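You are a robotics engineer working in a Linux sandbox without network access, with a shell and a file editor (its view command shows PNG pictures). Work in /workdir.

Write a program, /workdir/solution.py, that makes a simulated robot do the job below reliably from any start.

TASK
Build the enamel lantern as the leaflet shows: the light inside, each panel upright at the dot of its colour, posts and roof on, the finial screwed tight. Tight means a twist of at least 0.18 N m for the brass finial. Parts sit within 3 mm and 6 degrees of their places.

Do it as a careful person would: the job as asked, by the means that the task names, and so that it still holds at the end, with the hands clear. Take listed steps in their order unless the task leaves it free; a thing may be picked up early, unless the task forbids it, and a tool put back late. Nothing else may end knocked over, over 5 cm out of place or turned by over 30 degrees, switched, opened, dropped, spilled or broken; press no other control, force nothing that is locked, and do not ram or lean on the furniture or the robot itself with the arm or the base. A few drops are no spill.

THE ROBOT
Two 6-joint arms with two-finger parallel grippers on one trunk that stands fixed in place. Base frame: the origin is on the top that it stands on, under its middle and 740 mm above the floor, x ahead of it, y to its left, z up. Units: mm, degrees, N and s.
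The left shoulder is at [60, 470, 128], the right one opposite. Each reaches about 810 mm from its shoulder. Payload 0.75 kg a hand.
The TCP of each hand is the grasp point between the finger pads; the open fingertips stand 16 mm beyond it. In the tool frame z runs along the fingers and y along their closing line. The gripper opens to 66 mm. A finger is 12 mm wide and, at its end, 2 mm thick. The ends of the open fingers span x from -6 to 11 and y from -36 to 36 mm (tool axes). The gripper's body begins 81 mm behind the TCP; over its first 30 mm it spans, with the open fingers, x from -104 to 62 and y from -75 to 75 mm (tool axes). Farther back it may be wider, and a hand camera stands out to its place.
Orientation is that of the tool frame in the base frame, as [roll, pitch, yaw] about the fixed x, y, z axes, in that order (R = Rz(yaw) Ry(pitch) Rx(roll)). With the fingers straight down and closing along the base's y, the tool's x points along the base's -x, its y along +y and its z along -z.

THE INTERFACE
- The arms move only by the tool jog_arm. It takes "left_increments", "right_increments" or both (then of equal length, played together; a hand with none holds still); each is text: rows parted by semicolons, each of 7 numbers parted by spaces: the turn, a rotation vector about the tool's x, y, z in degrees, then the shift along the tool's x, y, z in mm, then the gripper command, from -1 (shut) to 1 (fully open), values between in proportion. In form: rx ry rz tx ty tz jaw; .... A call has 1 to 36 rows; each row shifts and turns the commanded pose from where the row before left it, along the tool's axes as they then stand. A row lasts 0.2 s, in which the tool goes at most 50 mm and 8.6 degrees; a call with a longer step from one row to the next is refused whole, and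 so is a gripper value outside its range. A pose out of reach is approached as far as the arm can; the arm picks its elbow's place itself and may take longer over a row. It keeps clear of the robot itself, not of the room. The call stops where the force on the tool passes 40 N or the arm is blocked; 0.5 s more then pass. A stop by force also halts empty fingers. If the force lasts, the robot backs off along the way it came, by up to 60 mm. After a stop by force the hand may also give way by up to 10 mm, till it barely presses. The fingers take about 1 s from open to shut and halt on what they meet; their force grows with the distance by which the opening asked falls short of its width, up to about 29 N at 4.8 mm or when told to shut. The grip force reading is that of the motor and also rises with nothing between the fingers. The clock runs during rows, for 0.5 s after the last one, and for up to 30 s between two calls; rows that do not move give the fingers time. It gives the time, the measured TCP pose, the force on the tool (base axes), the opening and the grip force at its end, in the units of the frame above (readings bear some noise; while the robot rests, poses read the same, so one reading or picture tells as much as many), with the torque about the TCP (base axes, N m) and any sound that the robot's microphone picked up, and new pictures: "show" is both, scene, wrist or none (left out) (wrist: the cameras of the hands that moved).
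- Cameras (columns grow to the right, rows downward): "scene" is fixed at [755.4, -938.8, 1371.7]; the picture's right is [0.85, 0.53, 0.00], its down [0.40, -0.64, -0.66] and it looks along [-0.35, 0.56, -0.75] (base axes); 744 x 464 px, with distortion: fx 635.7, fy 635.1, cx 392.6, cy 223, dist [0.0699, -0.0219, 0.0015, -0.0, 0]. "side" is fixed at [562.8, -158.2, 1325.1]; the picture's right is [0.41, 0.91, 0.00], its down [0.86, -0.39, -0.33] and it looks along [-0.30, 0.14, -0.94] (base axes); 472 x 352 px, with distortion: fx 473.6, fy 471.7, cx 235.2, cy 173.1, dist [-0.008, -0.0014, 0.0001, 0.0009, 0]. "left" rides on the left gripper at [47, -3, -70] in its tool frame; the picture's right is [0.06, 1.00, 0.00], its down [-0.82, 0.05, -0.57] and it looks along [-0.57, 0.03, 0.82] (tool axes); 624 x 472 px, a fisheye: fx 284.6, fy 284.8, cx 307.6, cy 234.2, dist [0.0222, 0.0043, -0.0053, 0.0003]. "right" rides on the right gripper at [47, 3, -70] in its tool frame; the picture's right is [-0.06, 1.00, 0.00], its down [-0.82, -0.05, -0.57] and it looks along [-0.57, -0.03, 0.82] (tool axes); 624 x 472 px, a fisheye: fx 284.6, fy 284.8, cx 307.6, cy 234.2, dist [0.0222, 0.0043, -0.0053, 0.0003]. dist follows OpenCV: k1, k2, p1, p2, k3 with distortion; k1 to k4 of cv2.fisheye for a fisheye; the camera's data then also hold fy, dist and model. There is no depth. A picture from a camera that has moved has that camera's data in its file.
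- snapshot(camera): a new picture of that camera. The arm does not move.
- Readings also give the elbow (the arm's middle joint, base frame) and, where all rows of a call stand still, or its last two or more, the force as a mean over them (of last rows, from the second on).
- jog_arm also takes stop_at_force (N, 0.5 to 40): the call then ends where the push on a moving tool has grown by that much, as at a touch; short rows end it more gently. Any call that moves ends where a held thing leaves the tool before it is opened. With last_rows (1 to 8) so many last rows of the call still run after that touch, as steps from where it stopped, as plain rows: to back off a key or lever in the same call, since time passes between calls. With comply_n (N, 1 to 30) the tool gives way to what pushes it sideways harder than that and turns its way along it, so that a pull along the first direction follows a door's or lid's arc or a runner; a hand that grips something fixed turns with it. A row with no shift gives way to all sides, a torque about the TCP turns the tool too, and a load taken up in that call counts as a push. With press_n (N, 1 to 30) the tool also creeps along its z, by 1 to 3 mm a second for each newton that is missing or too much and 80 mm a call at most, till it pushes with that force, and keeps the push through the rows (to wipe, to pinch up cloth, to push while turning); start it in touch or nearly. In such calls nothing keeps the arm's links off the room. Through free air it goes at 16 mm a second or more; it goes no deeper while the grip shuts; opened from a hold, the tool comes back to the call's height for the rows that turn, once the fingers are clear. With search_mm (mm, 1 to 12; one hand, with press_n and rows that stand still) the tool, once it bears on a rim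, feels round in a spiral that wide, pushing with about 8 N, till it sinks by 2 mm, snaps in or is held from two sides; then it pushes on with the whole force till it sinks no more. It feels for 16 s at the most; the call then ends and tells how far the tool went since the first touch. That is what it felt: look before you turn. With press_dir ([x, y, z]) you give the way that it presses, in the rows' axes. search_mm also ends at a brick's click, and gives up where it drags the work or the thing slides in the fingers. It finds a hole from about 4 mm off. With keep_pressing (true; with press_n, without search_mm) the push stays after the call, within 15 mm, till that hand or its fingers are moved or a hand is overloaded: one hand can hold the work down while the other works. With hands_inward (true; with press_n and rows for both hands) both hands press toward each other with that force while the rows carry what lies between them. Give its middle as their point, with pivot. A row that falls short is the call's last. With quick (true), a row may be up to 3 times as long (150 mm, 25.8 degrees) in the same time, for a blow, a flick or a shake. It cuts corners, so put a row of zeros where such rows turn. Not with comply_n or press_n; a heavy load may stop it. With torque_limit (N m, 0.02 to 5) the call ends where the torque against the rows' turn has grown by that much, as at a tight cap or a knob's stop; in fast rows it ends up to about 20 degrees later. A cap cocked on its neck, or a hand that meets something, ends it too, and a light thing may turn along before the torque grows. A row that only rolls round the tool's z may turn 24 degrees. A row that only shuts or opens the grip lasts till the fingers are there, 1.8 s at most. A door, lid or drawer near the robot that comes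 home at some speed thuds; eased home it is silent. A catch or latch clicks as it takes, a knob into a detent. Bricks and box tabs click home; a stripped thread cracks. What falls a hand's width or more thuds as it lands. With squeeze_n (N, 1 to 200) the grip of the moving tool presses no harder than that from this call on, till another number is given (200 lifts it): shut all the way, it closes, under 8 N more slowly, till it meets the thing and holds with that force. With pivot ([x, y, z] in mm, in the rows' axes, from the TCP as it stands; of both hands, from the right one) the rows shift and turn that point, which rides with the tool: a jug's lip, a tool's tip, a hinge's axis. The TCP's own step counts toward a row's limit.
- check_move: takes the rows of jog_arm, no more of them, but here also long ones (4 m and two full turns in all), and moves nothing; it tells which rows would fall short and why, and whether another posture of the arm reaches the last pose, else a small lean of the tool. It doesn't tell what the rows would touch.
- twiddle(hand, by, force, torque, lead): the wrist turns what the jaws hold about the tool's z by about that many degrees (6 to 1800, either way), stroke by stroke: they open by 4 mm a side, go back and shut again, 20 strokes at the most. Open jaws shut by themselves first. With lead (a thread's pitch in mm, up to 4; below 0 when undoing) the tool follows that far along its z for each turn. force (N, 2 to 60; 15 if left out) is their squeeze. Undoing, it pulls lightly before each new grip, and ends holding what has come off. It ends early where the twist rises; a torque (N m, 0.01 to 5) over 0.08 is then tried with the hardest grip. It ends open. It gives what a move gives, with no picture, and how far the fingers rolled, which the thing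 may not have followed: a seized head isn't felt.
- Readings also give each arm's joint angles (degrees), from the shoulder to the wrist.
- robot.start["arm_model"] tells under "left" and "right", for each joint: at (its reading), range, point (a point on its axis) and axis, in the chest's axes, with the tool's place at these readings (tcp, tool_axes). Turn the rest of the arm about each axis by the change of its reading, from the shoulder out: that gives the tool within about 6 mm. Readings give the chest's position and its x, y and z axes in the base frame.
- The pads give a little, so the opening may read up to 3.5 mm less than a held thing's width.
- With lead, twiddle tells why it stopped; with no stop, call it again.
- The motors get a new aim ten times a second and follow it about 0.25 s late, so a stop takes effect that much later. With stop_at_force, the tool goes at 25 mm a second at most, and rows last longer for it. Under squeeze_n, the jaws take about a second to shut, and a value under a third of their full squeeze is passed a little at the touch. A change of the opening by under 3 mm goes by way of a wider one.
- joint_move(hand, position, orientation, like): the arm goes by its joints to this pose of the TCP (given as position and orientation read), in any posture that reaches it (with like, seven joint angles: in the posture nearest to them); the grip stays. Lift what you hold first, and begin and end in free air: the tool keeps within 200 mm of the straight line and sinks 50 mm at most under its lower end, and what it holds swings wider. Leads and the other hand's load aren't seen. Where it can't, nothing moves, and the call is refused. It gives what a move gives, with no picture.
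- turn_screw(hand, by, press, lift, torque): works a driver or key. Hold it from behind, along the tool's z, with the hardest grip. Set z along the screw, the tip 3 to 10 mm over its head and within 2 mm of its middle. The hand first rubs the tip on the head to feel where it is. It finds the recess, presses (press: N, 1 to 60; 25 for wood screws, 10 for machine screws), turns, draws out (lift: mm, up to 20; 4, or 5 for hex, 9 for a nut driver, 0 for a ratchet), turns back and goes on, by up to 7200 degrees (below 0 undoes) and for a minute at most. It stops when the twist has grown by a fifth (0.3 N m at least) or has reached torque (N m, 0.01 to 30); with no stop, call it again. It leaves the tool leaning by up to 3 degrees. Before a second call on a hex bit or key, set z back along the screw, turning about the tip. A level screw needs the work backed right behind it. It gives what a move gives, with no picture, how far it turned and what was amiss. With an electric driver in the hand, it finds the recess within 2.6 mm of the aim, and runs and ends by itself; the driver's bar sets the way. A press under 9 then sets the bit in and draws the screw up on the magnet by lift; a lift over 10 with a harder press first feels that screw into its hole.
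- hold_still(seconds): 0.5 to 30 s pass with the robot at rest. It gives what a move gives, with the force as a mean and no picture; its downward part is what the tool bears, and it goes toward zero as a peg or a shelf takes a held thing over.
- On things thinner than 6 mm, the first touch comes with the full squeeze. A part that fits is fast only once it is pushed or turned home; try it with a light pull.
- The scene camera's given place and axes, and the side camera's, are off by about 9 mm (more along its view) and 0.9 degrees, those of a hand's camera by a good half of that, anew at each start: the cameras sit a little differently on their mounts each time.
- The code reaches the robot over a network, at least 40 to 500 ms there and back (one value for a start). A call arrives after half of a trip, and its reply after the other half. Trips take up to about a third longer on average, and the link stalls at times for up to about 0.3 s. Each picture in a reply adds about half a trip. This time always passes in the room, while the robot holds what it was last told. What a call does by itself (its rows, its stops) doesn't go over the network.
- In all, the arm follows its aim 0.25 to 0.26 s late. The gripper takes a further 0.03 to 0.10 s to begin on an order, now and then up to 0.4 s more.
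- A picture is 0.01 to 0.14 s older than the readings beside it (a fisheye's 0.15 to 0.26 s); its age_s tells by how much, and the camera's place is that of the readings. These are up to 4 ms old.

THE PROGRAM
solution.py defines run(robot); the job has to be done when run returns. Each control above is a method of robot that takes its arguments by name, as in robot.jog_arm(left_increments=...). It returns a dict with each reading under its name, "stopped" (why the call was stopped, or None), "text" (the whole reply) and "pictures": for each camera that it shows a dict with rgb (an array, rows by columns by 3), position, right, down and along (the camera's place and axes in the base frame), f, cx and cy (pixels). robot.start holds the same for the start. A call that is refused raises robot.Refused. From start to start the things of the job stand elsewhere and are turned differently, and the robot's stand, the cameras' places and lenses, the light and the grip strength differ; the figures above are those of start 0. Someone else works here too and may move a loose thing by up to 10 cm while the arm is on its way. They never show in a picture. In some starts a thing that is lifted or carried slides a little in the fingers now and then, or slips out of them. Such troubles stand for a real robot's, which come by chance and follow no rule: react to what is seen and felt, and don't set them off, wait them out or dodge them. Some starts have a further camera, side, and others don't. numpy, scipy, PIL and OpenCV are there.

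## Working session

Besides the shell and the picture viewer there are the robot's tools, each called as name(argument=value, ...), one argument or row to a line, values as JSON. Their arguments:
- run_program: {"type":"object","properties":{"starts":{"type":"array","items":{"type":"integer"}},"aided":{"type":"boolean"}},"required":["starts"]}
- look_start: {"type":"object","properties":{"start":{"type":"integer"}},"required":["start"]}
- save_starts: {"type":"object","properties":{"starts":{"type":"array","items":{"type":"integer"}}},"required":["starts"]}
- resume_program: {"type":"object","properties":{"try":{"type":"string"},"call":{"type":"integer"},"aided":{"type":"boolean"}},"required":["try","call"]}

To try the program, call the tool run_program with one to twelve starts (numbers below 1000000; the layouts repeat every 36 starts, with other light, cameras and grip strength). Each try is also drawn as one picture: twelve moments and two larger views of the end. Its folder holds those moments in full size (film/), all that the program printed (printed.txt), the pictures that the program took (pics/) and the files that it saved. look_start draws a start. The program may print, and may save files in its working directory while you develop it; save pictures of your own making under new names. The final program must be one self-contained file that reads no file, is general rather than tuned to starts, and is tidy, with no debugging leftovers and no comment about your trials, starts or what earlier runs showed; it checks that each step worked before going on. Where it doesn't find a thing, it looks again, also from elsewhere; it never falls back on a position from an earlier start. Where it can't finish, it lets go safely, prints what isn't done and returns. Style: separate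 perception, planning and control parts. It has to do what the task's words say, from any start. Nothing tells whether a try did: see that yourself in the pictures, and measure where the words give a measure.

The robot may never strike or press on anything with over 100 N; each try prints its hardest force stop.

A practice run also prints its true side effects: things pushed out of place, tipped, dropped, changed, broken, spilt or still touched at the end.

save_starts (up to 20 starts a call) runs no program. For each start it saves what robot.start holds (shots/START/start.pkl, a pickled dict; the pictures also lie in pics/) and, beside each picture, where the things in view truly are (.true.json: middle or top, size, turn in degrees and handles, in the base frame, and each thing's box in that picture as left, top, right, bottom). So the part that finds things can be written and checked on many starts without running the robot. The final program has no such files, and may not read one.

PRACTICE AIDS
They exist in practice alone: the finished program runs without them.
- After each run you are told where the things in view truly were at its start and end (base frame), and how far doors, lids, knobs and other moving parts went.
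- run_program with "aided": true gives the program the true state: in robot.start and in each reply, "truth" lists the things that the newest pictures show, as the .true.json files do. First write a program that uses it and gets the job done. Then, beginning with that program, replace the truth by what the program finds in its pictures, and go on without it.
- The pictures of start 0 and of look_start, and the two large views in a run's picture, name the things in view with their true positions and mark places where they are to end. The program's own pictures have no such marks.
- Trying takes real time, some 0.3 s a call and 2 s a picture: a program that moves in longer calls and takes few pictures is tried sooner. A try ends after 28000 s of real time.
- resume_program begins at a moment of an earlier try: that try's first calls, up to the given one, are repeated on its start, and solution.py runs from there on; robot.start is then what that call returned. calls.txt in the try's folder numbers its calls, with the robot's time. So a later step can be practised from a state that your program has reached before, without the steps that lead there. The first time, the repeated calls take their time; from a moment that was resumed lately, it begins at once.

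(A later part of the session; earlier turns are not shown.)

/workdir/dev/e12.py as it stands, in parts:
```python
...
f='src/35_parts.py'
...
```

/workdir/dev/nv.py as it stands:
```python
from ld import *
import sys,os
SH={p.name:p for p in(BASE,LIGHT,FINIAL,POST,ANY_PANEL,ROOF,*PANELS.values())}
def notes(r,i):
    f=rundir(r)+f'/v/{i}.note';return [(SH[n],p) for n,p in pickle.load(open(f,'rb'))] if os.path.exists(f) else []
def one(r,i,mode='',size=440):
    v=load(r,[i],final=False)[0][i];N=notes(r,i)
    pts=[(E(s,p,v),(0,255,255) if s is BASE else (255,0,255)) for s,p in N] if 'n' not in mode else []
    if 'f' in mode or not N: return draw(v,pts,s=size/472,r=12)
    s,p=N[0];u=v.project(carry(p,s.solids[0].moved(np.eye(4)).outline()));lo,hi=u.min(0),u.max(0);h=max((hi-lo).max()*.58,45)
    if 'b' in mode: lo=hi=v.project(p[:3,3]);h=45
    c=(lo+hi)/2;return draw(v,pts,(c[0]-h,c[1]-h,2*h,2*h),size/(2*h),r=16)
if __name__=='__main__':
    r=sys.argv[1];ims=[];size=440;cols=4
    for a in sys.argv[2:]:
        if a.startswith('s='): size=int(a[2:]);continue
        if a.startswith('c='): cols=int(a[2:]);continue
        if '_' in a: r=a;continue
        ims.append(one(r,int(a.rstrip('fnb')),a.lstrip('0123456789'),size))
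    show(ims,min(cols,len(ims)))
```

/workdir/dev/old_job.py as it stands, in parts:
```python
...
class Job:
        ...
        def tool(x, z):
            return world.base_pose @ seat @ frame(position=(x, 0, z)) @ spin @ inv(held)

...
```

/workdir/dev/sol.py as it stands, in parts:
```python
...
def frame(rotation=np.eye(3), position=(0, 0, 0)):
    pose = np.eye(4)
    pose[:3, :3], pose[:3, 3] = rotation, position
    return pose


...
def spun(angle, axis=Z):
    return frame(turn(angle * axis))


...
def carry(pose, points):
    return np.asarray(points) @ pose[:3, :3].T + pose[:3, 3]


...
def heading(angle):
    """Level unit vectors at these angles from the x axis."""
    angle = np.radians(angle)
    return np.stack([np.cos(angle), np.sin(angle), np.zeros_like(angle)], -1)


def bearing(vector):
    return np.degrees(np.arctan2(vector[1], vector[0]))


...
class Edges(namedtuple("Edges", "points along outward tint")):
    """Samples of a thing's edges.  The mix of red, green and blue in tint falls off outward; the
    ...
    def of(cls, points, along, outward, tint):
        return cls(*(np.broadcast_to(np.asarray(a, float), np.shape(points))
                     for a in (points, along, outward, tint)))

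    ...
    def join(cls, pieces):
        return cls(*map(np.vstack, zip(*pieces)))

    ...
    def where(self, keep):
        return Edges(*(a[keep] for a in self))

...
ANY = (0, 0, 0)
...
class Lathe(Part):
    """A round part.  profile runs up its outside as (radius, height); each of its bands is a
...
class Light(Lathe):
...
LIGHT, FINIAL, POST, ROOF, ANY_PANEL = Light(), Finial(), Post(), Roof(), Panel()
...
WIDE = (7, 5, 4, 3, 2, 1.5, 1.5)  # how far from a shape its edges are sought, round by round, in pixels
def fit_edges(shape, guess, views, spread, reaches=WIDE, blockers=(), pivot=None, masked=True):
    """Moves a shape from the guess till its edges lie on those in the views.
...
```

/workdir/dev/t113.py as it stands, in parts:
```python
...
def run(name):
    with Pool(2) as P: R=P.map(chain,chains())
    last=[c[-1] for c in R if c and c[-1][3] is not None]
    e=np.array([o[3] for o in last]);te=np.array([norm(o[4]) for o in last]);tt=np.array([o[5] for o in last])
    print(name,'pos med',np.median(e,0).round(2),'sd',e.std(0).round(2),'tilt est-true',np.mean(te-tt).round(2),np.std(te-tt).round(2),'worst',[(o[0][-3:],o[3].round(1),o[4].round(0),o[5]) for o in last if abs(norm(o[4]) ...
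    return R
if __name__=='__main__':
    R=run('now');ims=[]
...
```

View /workdir/pics/m.png

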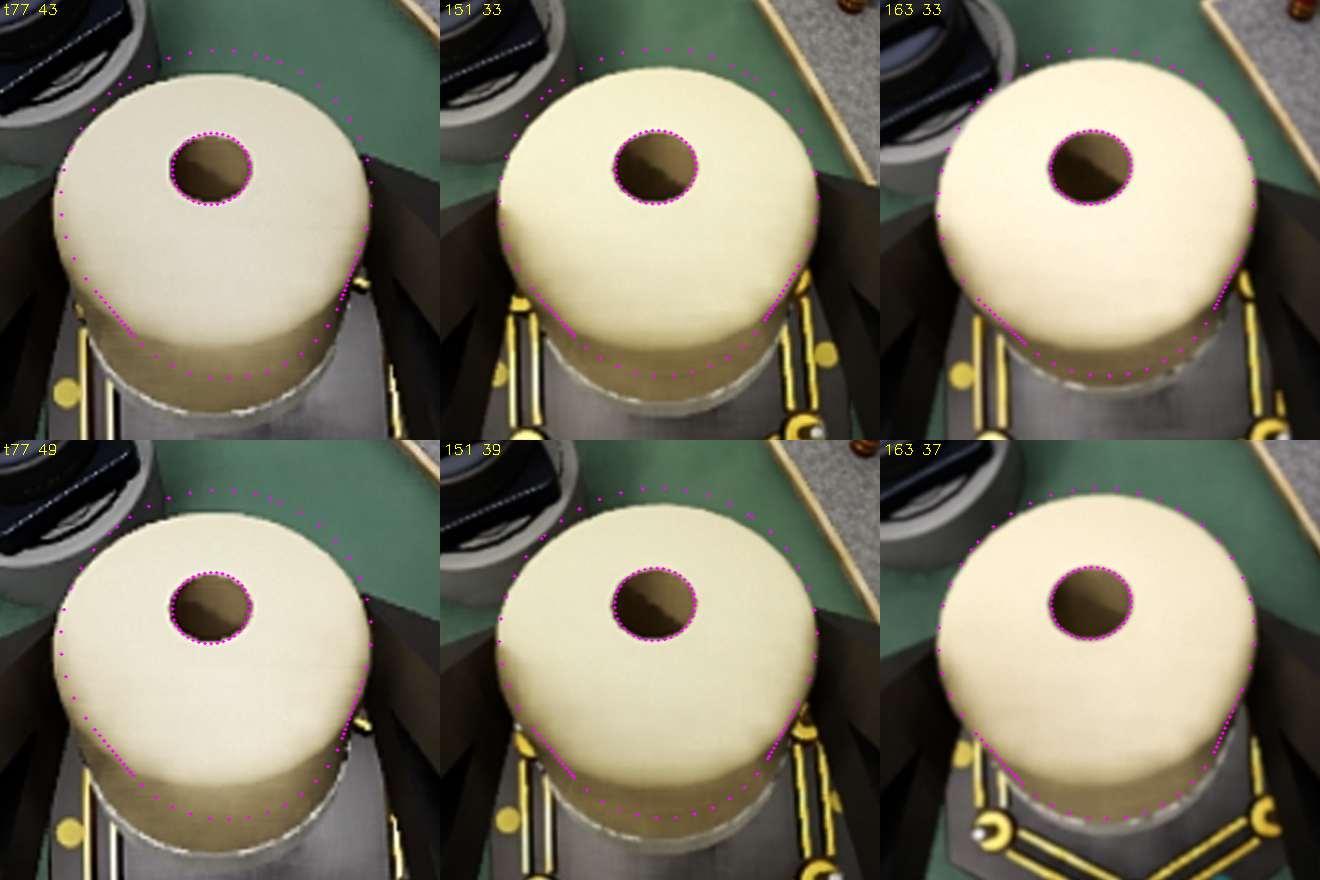

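```bash
cd /workdir/dev; cat > t114.py <<'E'
import t113,sys
from t113 import *
base_see=t113.see;edges0=Lathe.edges
def see2(v,held):
    s=base_see(v,held);top=frame(v.tool[:3,:3],carry(s.pose,LIGHT.height*Z))
    fits=[fit_edges(LIGHT,top@spun(a,Y)@inv(top)@s.pose,[v],(1,3,1,2,1,2),WIDE[2:],pivot=top) for a in range(-18,19,3)]
    return s._replace(pose=max(fits,key=lambda f:f.support).pose)
t113.see=see2
def variant(bottom,band,tint):
    def edges(self,eye):
        e=edges0(self,eye);low=(e.points[:,2]<0.1)&(norm(e.points[:,:2],axis=1)>19)
        e=e.where(~((abs(e.points[:,2]-8.2)<.01)&(abs(e.along[:,2])<.1)));low=(e.points[:,2]<0.1)&(norm(e.points[:,:2],axis=1)>19)
        if bottom is None: e=e.where(~low)
        else: e=e._replace(tint=np.where(low[:,None],bottom,e.tint))
        if band:
            sp=heading(bearing(eye)+np.arange(0,360,9));c=Edges.of(19.6*sp+band*Z,np.cross(Z,sp),-Z,tint).where(sp@eye-19.6>0.03*norm(eye))
            e=Edges.join([e,c])
        return e
    Light.edges=edges
if __name__=='__main__':
    run('search only')
    for n,a in dict(anyB=(ANY,8.2,(0.5,0.3,-0.8)),noB=(None,8.2,(0.5,0.3,-0.8)),noB_any=(None,8.2,ANY),any_only=(ANY,0,0)).items():
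        variant(*a);run(n)
E
time python3 t114.py
```

```text
search only pos med [-0.08  0.04  0.9 ] sd [0.82 0.42 0.67] tilt est-true 0.34 1.32 worst [('t77', array([-1.6, -0.6,  1. ]), array([-9.,  5.]), 13), ('139', array([-2. ,  0.1,  2.4]), array([ 9., -0.]), 2)]
anyB pos med [-0.18 -0.07  0.67] sd [0.64 0.42 0.61] tilt est-true 0.13 1.16 worst [('139', array([-2.1, -0.2,  2.2]), array([9., 0.]), 2)]
noB pos med [-0.19  0.01  0.76] sd [0.99 0.43 0.79] tilt est-true 0.21 1.39 worst [('114', array([-2.8, -0.9,  2.7]), array([3., 2.]), 3), ('119', array([2.8, 0.3, 2.6]), array([-5.,  0.]), 2), ('139', array([-2.1,  0.2,  2.5]), array([ 9., -1.]), 2)]
noB_any pos med [-0.04  0.02  0.78] sd [0.76 0.41 0.65] tilt est-true 0.16 0.86 worst []
any_only pos med [-0.06  0.01  0.75] sd [0.67 0.4  0.63] tilt est-true 0.13 0.83 worst []
real	3m21.564s
user	6m17.896s
sys	0m9.665s
```

```bash
cd /workdir && ls && wc -l src/*.py && ls dev | head -200 | tr '\n' ' ' && ls runs | tail -30
```

```text
build.py
dev
pics
runs
shots
solution.py
src
start0
summ.py
summ2.py
   157 src/10_geometry.py
   124 src/20_robot.py
   131 src/30_kit.py
   299 src/35_parts.py
   571 src/40_perception.py
   417 src/50_planning.py
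   173 src/60_control.py
   242 src/70_survey.py
   302 src/80_fitting.py
   167 src/90_job.py
  2583 total
V.npy __pycache__ a.pkl a1.pkl a2.pkl b.pkl crop.py d16.pkl e1.py e10.py e11.py e12.py e13.py e14.py e2.py e3.py e4.py e5.py e6.py e7.py e8.py e9.py ed.py edge0.py fits7.pkl hooks.py kin0.py lay.py ld.py lg.sh lib0.py lights.pkl lz.py mount.pkl mounts7.pkl mv.py nv.py o1.txt o2.txt o60.npy old_job.py postf.pkl posts.pkl shapes0.py sheet.py sm.py sol.py spots.npy src_0 src_1 src_2 src_3 src_4 src_5 st.py t1.py t10.py t100.py t101.py t102.py t103.py t104.py t105.py t106.py t107.py t108.py t109.py t11.py t110.py t111.py t112.py t113.py t114.py t12.py t13.py t14.py t15.py t16.py t17.py t18.py t2.py t20.py t21.py t22.py t23.py t24.py t25.py t26.py t27.py t28.py t29.py t3.py t30.py t31.py t32.py t33.py t34.py t35.py t36.py t37.py t38.py t4.py t40.py t41.py t42.py t43.py t44.py t45.py t46.py t47.py t48.py t5.py t50.py t51.py t52.py t53.py t54.py t55.py t56.py t57.py t6.py t60.py t61.py t62.py t63.py t64.py t65.py t66.py t67.py t68.py t69.py t7.py t70.py t71.py t72.py t8.py t80.py t81.py t82.pkl t82.py t83.npy t83.py t84.py t85.py t86.py t87.pkl t87.py t88.py t9.py t90.py t91.py t92.py t93.py t94.py t95.py t96.py t97.py t98.py t98a.pkl t98b.pkl t99.py tex_blue.npy tex_teal.npy tex_yellow.npy tr.py undefined.py v0.py w.sh x1.py x2.py x3.py x4.py x5.py x6.py x7.py x8.py x9.py z1.py z2.py 037_start142
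038_start144
038_start145
038_start146
038_start147
038_start148
038_start149
038_start150
038_start151
038_start152
038_start153
038_start154
038_start155
039_start144
040_start144
041_start144
042_start145
043_start156
043_start157
043_start158
043_start159
043_start160
043_start161
043_start162
043_start163
043_start164
043_start165
043_start166
043_start167
044_start167
```

```bash
cd /workdir && cat src/80_fitting.py
```

```text
class Fitter:
    """Moves parts with the hand that is at work: into its fingers, and from there to the table or to their seats."""
    # Where a part is aimed, about its seat, till it goes in.
    PROBES = [0 * X, 0 * X, *(r * heading(a + 30 * r) for r in (1.8, 3.6) for a in (0, 180, 60, 240, 120, 300))]

    def __init__(self, surveyor):
        self.surveyor, self.world = surveyor, surveyor.world
        self.seat, self.spin = None, np.eye(4)  # where the load is to go, and its turn about its axis there

    @property
    def hand(self):
        return self.surveyor.hand

    def arrive(self, pose):
        return self.hand.arrive(self.hand.router(self.world), pose)

    def sight(self, thing, view):
        """Finds a thing anew from above, just before it is taken."""
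        part = thing.part
        if thing.pose[2, 2] > 0.99:
            spread, pivot = np.minimum(part.slop, (2, 2, 5, 4, 4, 2)), None
        else:
            spread, pivot = (1.5, 1.5, 3, 4, 4, 1.5), frame(position=thing.middle)
        seen = track(part, thing.pose, view, spread, pivot, self.world.solids(thing))
        note('pick', view, part, seen.pose)
        log('pick', thing, seen.colours, seen.outline, twist(inv(thing.pose) @ seen.pose))
        if seen.outline < 0.15 or seen.outline < 0.38 and seen.colours < max(0.15, 0.6 - seen.outline):
            thing.seat, thing.lost = None, True
            raise Trouble(f"the {thing} is not where it was")
        thing.pose = seen.pose

    def pick(self, thing, hold):
        """Takes the thing by this hold and lifts it."""
        hand, part = self.hand, thing.part
        hand.asked_opening = part.opening
        self.sight(thing, self.arrive(way_down(thing.pose @ hold)[0]))
        for heed in (1, 0.5, 0.5, 0.5):
            hand.run_in(way_down(thing.pose @ hold), heed=heed)
            miss = inv(thing.pose @ hold) @ hand.pose
            log('  at grasp', twist(miss))
            if norm(miss[:3, 3] / part.leeway) < 1:
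                break
        hand.set_opening(0)
        hand.thing, hand.held, hand.imprint = thing, squared(part, inv(hand.pose) @ thing.pose), None
        if not hand.loaded:
            hand.set_opening(part.opening)
            raise Trouble(f"the {thing} is not in the fingers")
        if thing.seat is None:
            thing.home, height = thing.pose, RUN_UP
        else:
            thing.seat, height = None, part.entry + part.run_up
        self.see_load(hand.rise(height, look=True))

    def see_load(self, view, hemmed_in=False):
        """Finds how the load lies in the hand; it may have slid.  Hemmed in by other parts it is
        easily mistaken, so there only a plain sight counts for that."""
        hand, thing, part = self.hand, self.hand.thing, self.hand.thing.part
        if not hand.loaded:
            raise Trouble(f"the {thing} is not in the fingers")
        pads, blockers = view.tool @ frame(position=PAD), self.world.solids(thing)
        seen, slid = (track(part, view.tool @ hand.held, view, give, pads, blockers, hand.imprint)
                      for give in (part.give, np.maximum(part.give, (0, 5, 0, 5, 0, 7))))
        if slid.outline > max(seen.outline + 0.15, 0.5 * hemmed_in):
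            log('  wider', seen.colours, seen.outline, slid.colours, slid.outline, twist(inv(seen.pose) @ slid.pose))
            seen = slid
        note('held', view, part, seen.pose)
        log('  held', hand.opening, seen.colours, seen.outline, (inv(view.tool) @ seen.pose)[:3, 3], twist(inv(view.tool @ hand.held) @ seen.pose)[[0, 1, 5]])
        if max(seen.colours, seen.outline) < 0.15:
            raise Trouble(f"the {thing} does not lie in the hand as it should")
        hand.held, thing.pose = inv(view.tool) @ seen.pose, seen.pose
        if hand.imprint is None and isinstance(part, Panel):
            hand.imprint, = imprints(part, seen.pose[None], view)

    def plan_way(self, way):
        hand = self.hand
        spin = plan_delivery(hand.arm, self.world, hand.thing, hand.held, hand.joints, way, self.spin)
        if spin is None:
            raise Trouble(f"the {hand.thing} cannot be brought there as it is held")
        self.spin = spin

    def set_down(self, place):
        """Stands the load at a place on the table, or on the tray if there is one."""
        hand, thing = self.hand, self.hand.thing

        def above(height):
            return shifted(place, height * Z) @ self.spin @ inv(hand.held)

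        self.plan_way(way_down(place, RUN_UP + TRAY_TOP))
        self.see_load(self.arrive(above(RUN_UP + TRAY_TOP)))
        hand.run_in([above(RUN_UP + TRAY_TOP), above(2 * TRAY_TOP)])
        for level in (TRAY_TOP, 0):
            hand.slide([above(level - 5)], 2.5, heed=0)
            rest = (hand.pose @ hand.held)[:3, 3]
            log('  set down', level, rest)
            if rest[2] - place[2, 3] > level - 2:
                break
        hand.pause()
        hand.set_opening(thing.part.opening)
        thing.pose, hand.thing = frame((place @ self.spin)[:3, :3], rest), None
        hand.rise(RUN_UP)

    def put_back(self):
        """Sets the load down at a free spot, else where it came from."""
        hand, thing = self.hand, self.hand.thing
        ways = itertools.islice(free_spots(self.world, thing, [np.eye(4)]), 0 if thing.part is ROOF else 30)
        self.set_down(next((way[-1] for way in ways
                            if plan_delivery(hand.arm, self.world, thing, hand.held, hand.joints, way, self.spin)
                            is not None), thing.home))

    def over_seat(self, offset):
        """The tool's pose that puts the load at this offset from its seat."""
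        return self.world.base_pose @ self.seat @ frame(position=offset) @ self.spin @ inv(self.hand.held)

    def placement(self):
        """The load's pose in the frame of its seat."""
        return inv(self.world.base_pose @ self.seat) @ self.hand.pose @ self.hand.held

    def offset(self):
        return self.placement()[:3, 3]

    def see_both(self, view, hemmed_in=True):
        """Finds the load and the lantern in one view, unless the load hides it."""
        self.see_load(view, hemmed_in)
        if self.hand.thing.part is not ROOF:
            self.surveyor.see_lantern(view)
        log('   seen', self.offset())

    def take_aim(self, aim):
        """Runs in toward the seat till the load hovers over this point of it, or as near as a few
        runs bring it.  A part that has to pass between others tries that out beside them first."""
        part = self.hand.thing.part
        for count, aside in enumerate([part.aside / 2] * bool(part.aside) + [0] * 5):
            offsets = [pose[:3, 3] for pose in way_in(part, frame(position=aim + aside * X))[:3]]
            self.see_both(self.hand.run_in([self.over_seat(offset) for offset in offsets],
                                           heed=0.5 if count else 1, look=True))
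            if not aside and norm((self.offset() - offsets[-1]) * [1, 1, 0.3]) < 1 + 0.15 * count:
                return

    def lead_in(self, seat):
        """Carries the load to its seat in the base and starts it in."""
        hand, part = self.hand, self.hand.thing.part
        self.seat, way = seat, way_in(part, self.world.base_pose @ seat)
        self.plan_way(way)
        log(' insert', hand.thing, hand.side, hand.reach(self.over_seat((0, 0, 0))), angle_between(hand.held[:3, 2], -Z))
        view = hand.travel(hand.router(self.world), hand.reach(way[0] @ self.spin @ inv(hand.held)), look=True)
        self.see_both(view, hemmed_in=False)
        ahead = unit((inv(way[0]) @ hand.pose)[:3, 0] * [-1, -1, 0])
        for aim in self.PROBES:
            self.take_aim(aim + part.beyond * ahead)
            hand.sink(self.offset()[2] - part.entry + 8, 2.5)
            log('   tried', self.offset(), hand.reply[hand.side + '_force'])
            depth = part.entry - self.offset()[2]
            if depth > part.bite:
                return
            hand.sink(-18, 4)
            if depth < -2 * HOVER:
                break  # it has met something above its seat's rim
        raise Trouble(f"the {hand.thing} does not go in")

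    def put_home(self):
        """Lowers the load that is started in, lets go of it and checks that it sits there."""
        hand, world, thing, part = self.hand, self.world, self.hand.thing, self.hand.thing.part
        x, y, _ = self.offset() / 2
        for again in (0, 1, 1):
            heights = [self.offset()[2] + 4] * 2 * again + [part.release]
            self.see_both(hand.slide([self.over_seat((x, y, z)) for z in heights], 4, heed=0, look=True))
            log('   home', self.offset(), hand.reply[hand.side + '_force'], bearing((inv(self.spin) @ self.placement())[:3, 0]))
            stuck = self.offset()[2] > max(part.release, 0) + part.short
            turned = part is ROOF and abs(bearing((inv(self.spin) @ self.placement())[:3, 0])) > 2.2
            if not stuck and not turned:
                break
        if stuck:
            hand.rise(part.entry + part.run_up - self.offset()[2])
            raise Trouble(f"the {thing} does not go all the way in")
        hand.set_opening(part.width + 5)
        world.set_seat(thing, world.base_pose @ self.seat @ self.spin)
        hand.thing = None
        view = hand.rise(part.run_up, look=True)
        if part is not ROOF:
            self.surveyor.see_lantern(view)
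        seen = track(part, thing.pose, view, [2, 4, 2, 1, 1, 4], thing.pose, world.thing_solids(thing))
        note('done', view, part, seen.pose)
        log('  RELEASED', seen.colours, seen.outline, twist(inv(thing.pose) @ seen.pose))
        if max(seen.colours, seen.outline) > 0.15 and -4.5 < seen.pose[2, 3] - thing.pose[2, 3] < 6:
            return
        if isinstance(part, (Panel, Post)):  # these are hard to make out from straight above
            self.surveyor.audit()
        else:
            thing.seat, thing.lost = None, True
            raise Trouble(f"the {thing} does not sit in its place")

    def straighten(self, panel):
        """Brings a leaning panel upright between the fingers, which stop just short of gripping it."""
        side, hold = plan_approach(self.surveyor.arms(), self.world, panel, way_down(panel.pose), Panel.STRADDLES,
                                   Panel.STRADDLE)
        hand = self.surveyor.use(side)
        hand.asked_opening = Panel.STRADDLE
        self.surveyor.see_lantern(self.arrive(way_down(panel.pose @ hold)[0]))
        hand.run_in(way_down(panel.pose @ hold))
        for gap in (8, 11.5, 15, 24):
            hand.set_opening(gap + 10 * abs(hold[2, 1]))
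        hand.rise(RUN_UP)

    def back_off(self):
        """Gets the hand clear after a mishap; a load that has left the fingers counts as lost."""
        hand = self.hand
        hand.imprint = None
        if hand.thing is not None and not hand.loaded:
            hand.thing.lost, hand.thing = True, None
        elif hand.thing is None and hand.asked_opening == 0:
            hand.set_opening(hand.opening + 8)
        if hand.router(self.world).clearance(hand.joints) < TRANSIT_MARGIN or any(t.lost for t in self.world.things):
            hand.rise(2 * RUN_UP)


class Screwer:
    """Turns the finial, which sits on the start of its thread, down and tight."""
    SEATED = ROOF.SEAT + ROOF.height + 5.5  # below this height the finial may be on the roof
    TIGHT, ENOUGH = 0.27, 0.2  # the twist aimed at, and the least that is accepted, in N m
    # Where its foot is held in the tool frame, and how far off it may be.  A deep grip slips later.
    SHALLOW, DEEP = ((2.5, 0, 20), (1.5, 1.5, 1.7)), ((2.5, 0, 18.6), (1.7, 1.8, 1.2))

    def __init__(self, surveyor, finial):
        self.surveyor, self.world, self.hand, self.finial = surveyor, surveyor.world, surveyor.hand, finial
        self.first, self.last = wrist_range(self.hand.arm, self.grip(self.SHALLOW[0]))
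        self.frictions = []  # the wrist's own, felt while it turns back

    def grip(self, foot):
        """The tool's pose that has the finial's foot at this point, with the hand turned as it is."""
        rotation = tool_rotation(bearing(-self.hand.arm.pose(self.hand.aim)[:3, 0]))
        return frame(rotation, self.finial.pose[:3, 3] - rotation @ foot)

    def regrip(self, foot, leeway):
        """Opens, turns back and grips the finial anew; returns where it lies in the tool frame."""
        hand, finial = self.hand, self.finial
        hand.set_opening(FINIAL.opening)
        angle = self.first - hand.wrist
        hand.roll(angle, 20)
        if angle < -8:
            self.frictions.append(-hand.twisting)
        turned = self.grip(foot)[:3, :3]
        for heed in (1, 0.6, 0.5, 0.5, 0.5, 0.5, 0.5):
            view = hand.run_in(way_down(frame(turned, finial.pose[:3, 3] - turned @ foot), 12), heed=heed, look=True)
            self.surveyor.see_lantern(view)
            seen = track(FINIAL, finial.pose, view, (0.2, 0.2, 0.2, 2, 2, 1))
            place = (inv(view.tool) @ seen.pose)[:3, 3]
            note('screw', view, FINIAL, seen.pose)
            log('  regrip', seen.outline, place, (inv(self.world.base_pose) @ seen.pose)[:3, 3])
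            if seen.outline < 0.35:
                raise Trouble("the finial is not where it was")
            self.world.set_seat(finial, seen.pose)
            if norm((place - foot) / leeway) < 1:
                hand.set_opening(0)
                if abs(hand.opening - FINIAL.width + 1) > 2:
                    raise Trouble("the finial is not in the fingers")
                return place * [1, 0, 1]
        raise Trouble("the fingers do not get round the finial")

    def run_down(self):
        """Turns stroke by stroke till the finial meets the roof."""
        hand, finial = self.hand, self.finial
        stroke = self.last - self.first
        lead = FINIAL.PITCH * stroke / 360
        for _ in range(int(12 / lead)):
            about = self.regrip(*self.SHALLOW)
            push = 3 * (finial.seat[2, 3] > FINIAL.THREAD_START - 1.5)
            try:
                hand.roll(self.last - hand.wrist, 8, about, lead + push, torque_limit=0.13)
                self.world.set_seat(finial, shifted(finial.pose, -lead * Z))
                log('  stroke', hand.twisting, finial.seat[2, 3])
            except Stop as stop:
                if "torque" not in str(stop):
                    raise
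                if finial.seat[2, 3] < self.SEATED:
                    return
        raise Trouble("the finial does not go down its thread")

    def tighten(self):
        """Turns in small steps and feels the twist after each; returns the most that it held twice running."""
        hand, best = self.hand, 0
        for grip_place in (self.SHALLOW, self.DEEP, self.DEEP, self.DEEP):
            about, twists = self.regrip(*grip_place), [0]
            friction = np.clip(np.median(self.frictions or [0.15]), 0.07, 0.2)
            for _ in range(10):
                hand.roll(5, 2, about)
                twists.append(hand.twisting - friction)
                best = max(best, np.mean(twists[-2:]))
                log('  twist', twists[-1], friction, hand.opening, hand.reply.get('heard'))
                if best >= self.TIGHT:
                    return best
        return best

    def screw(self):
        self.run_down()
        reached = self.tighten()
        self.hand.set_opening(FINIAL.opening)
        self.hand.rise(2 * FINIAL.run_up)
        if reached < self.ENOUGH:
            raise Trouble(f"the finial takes a twist of only {reached:.2f} N m")
        return reached
```

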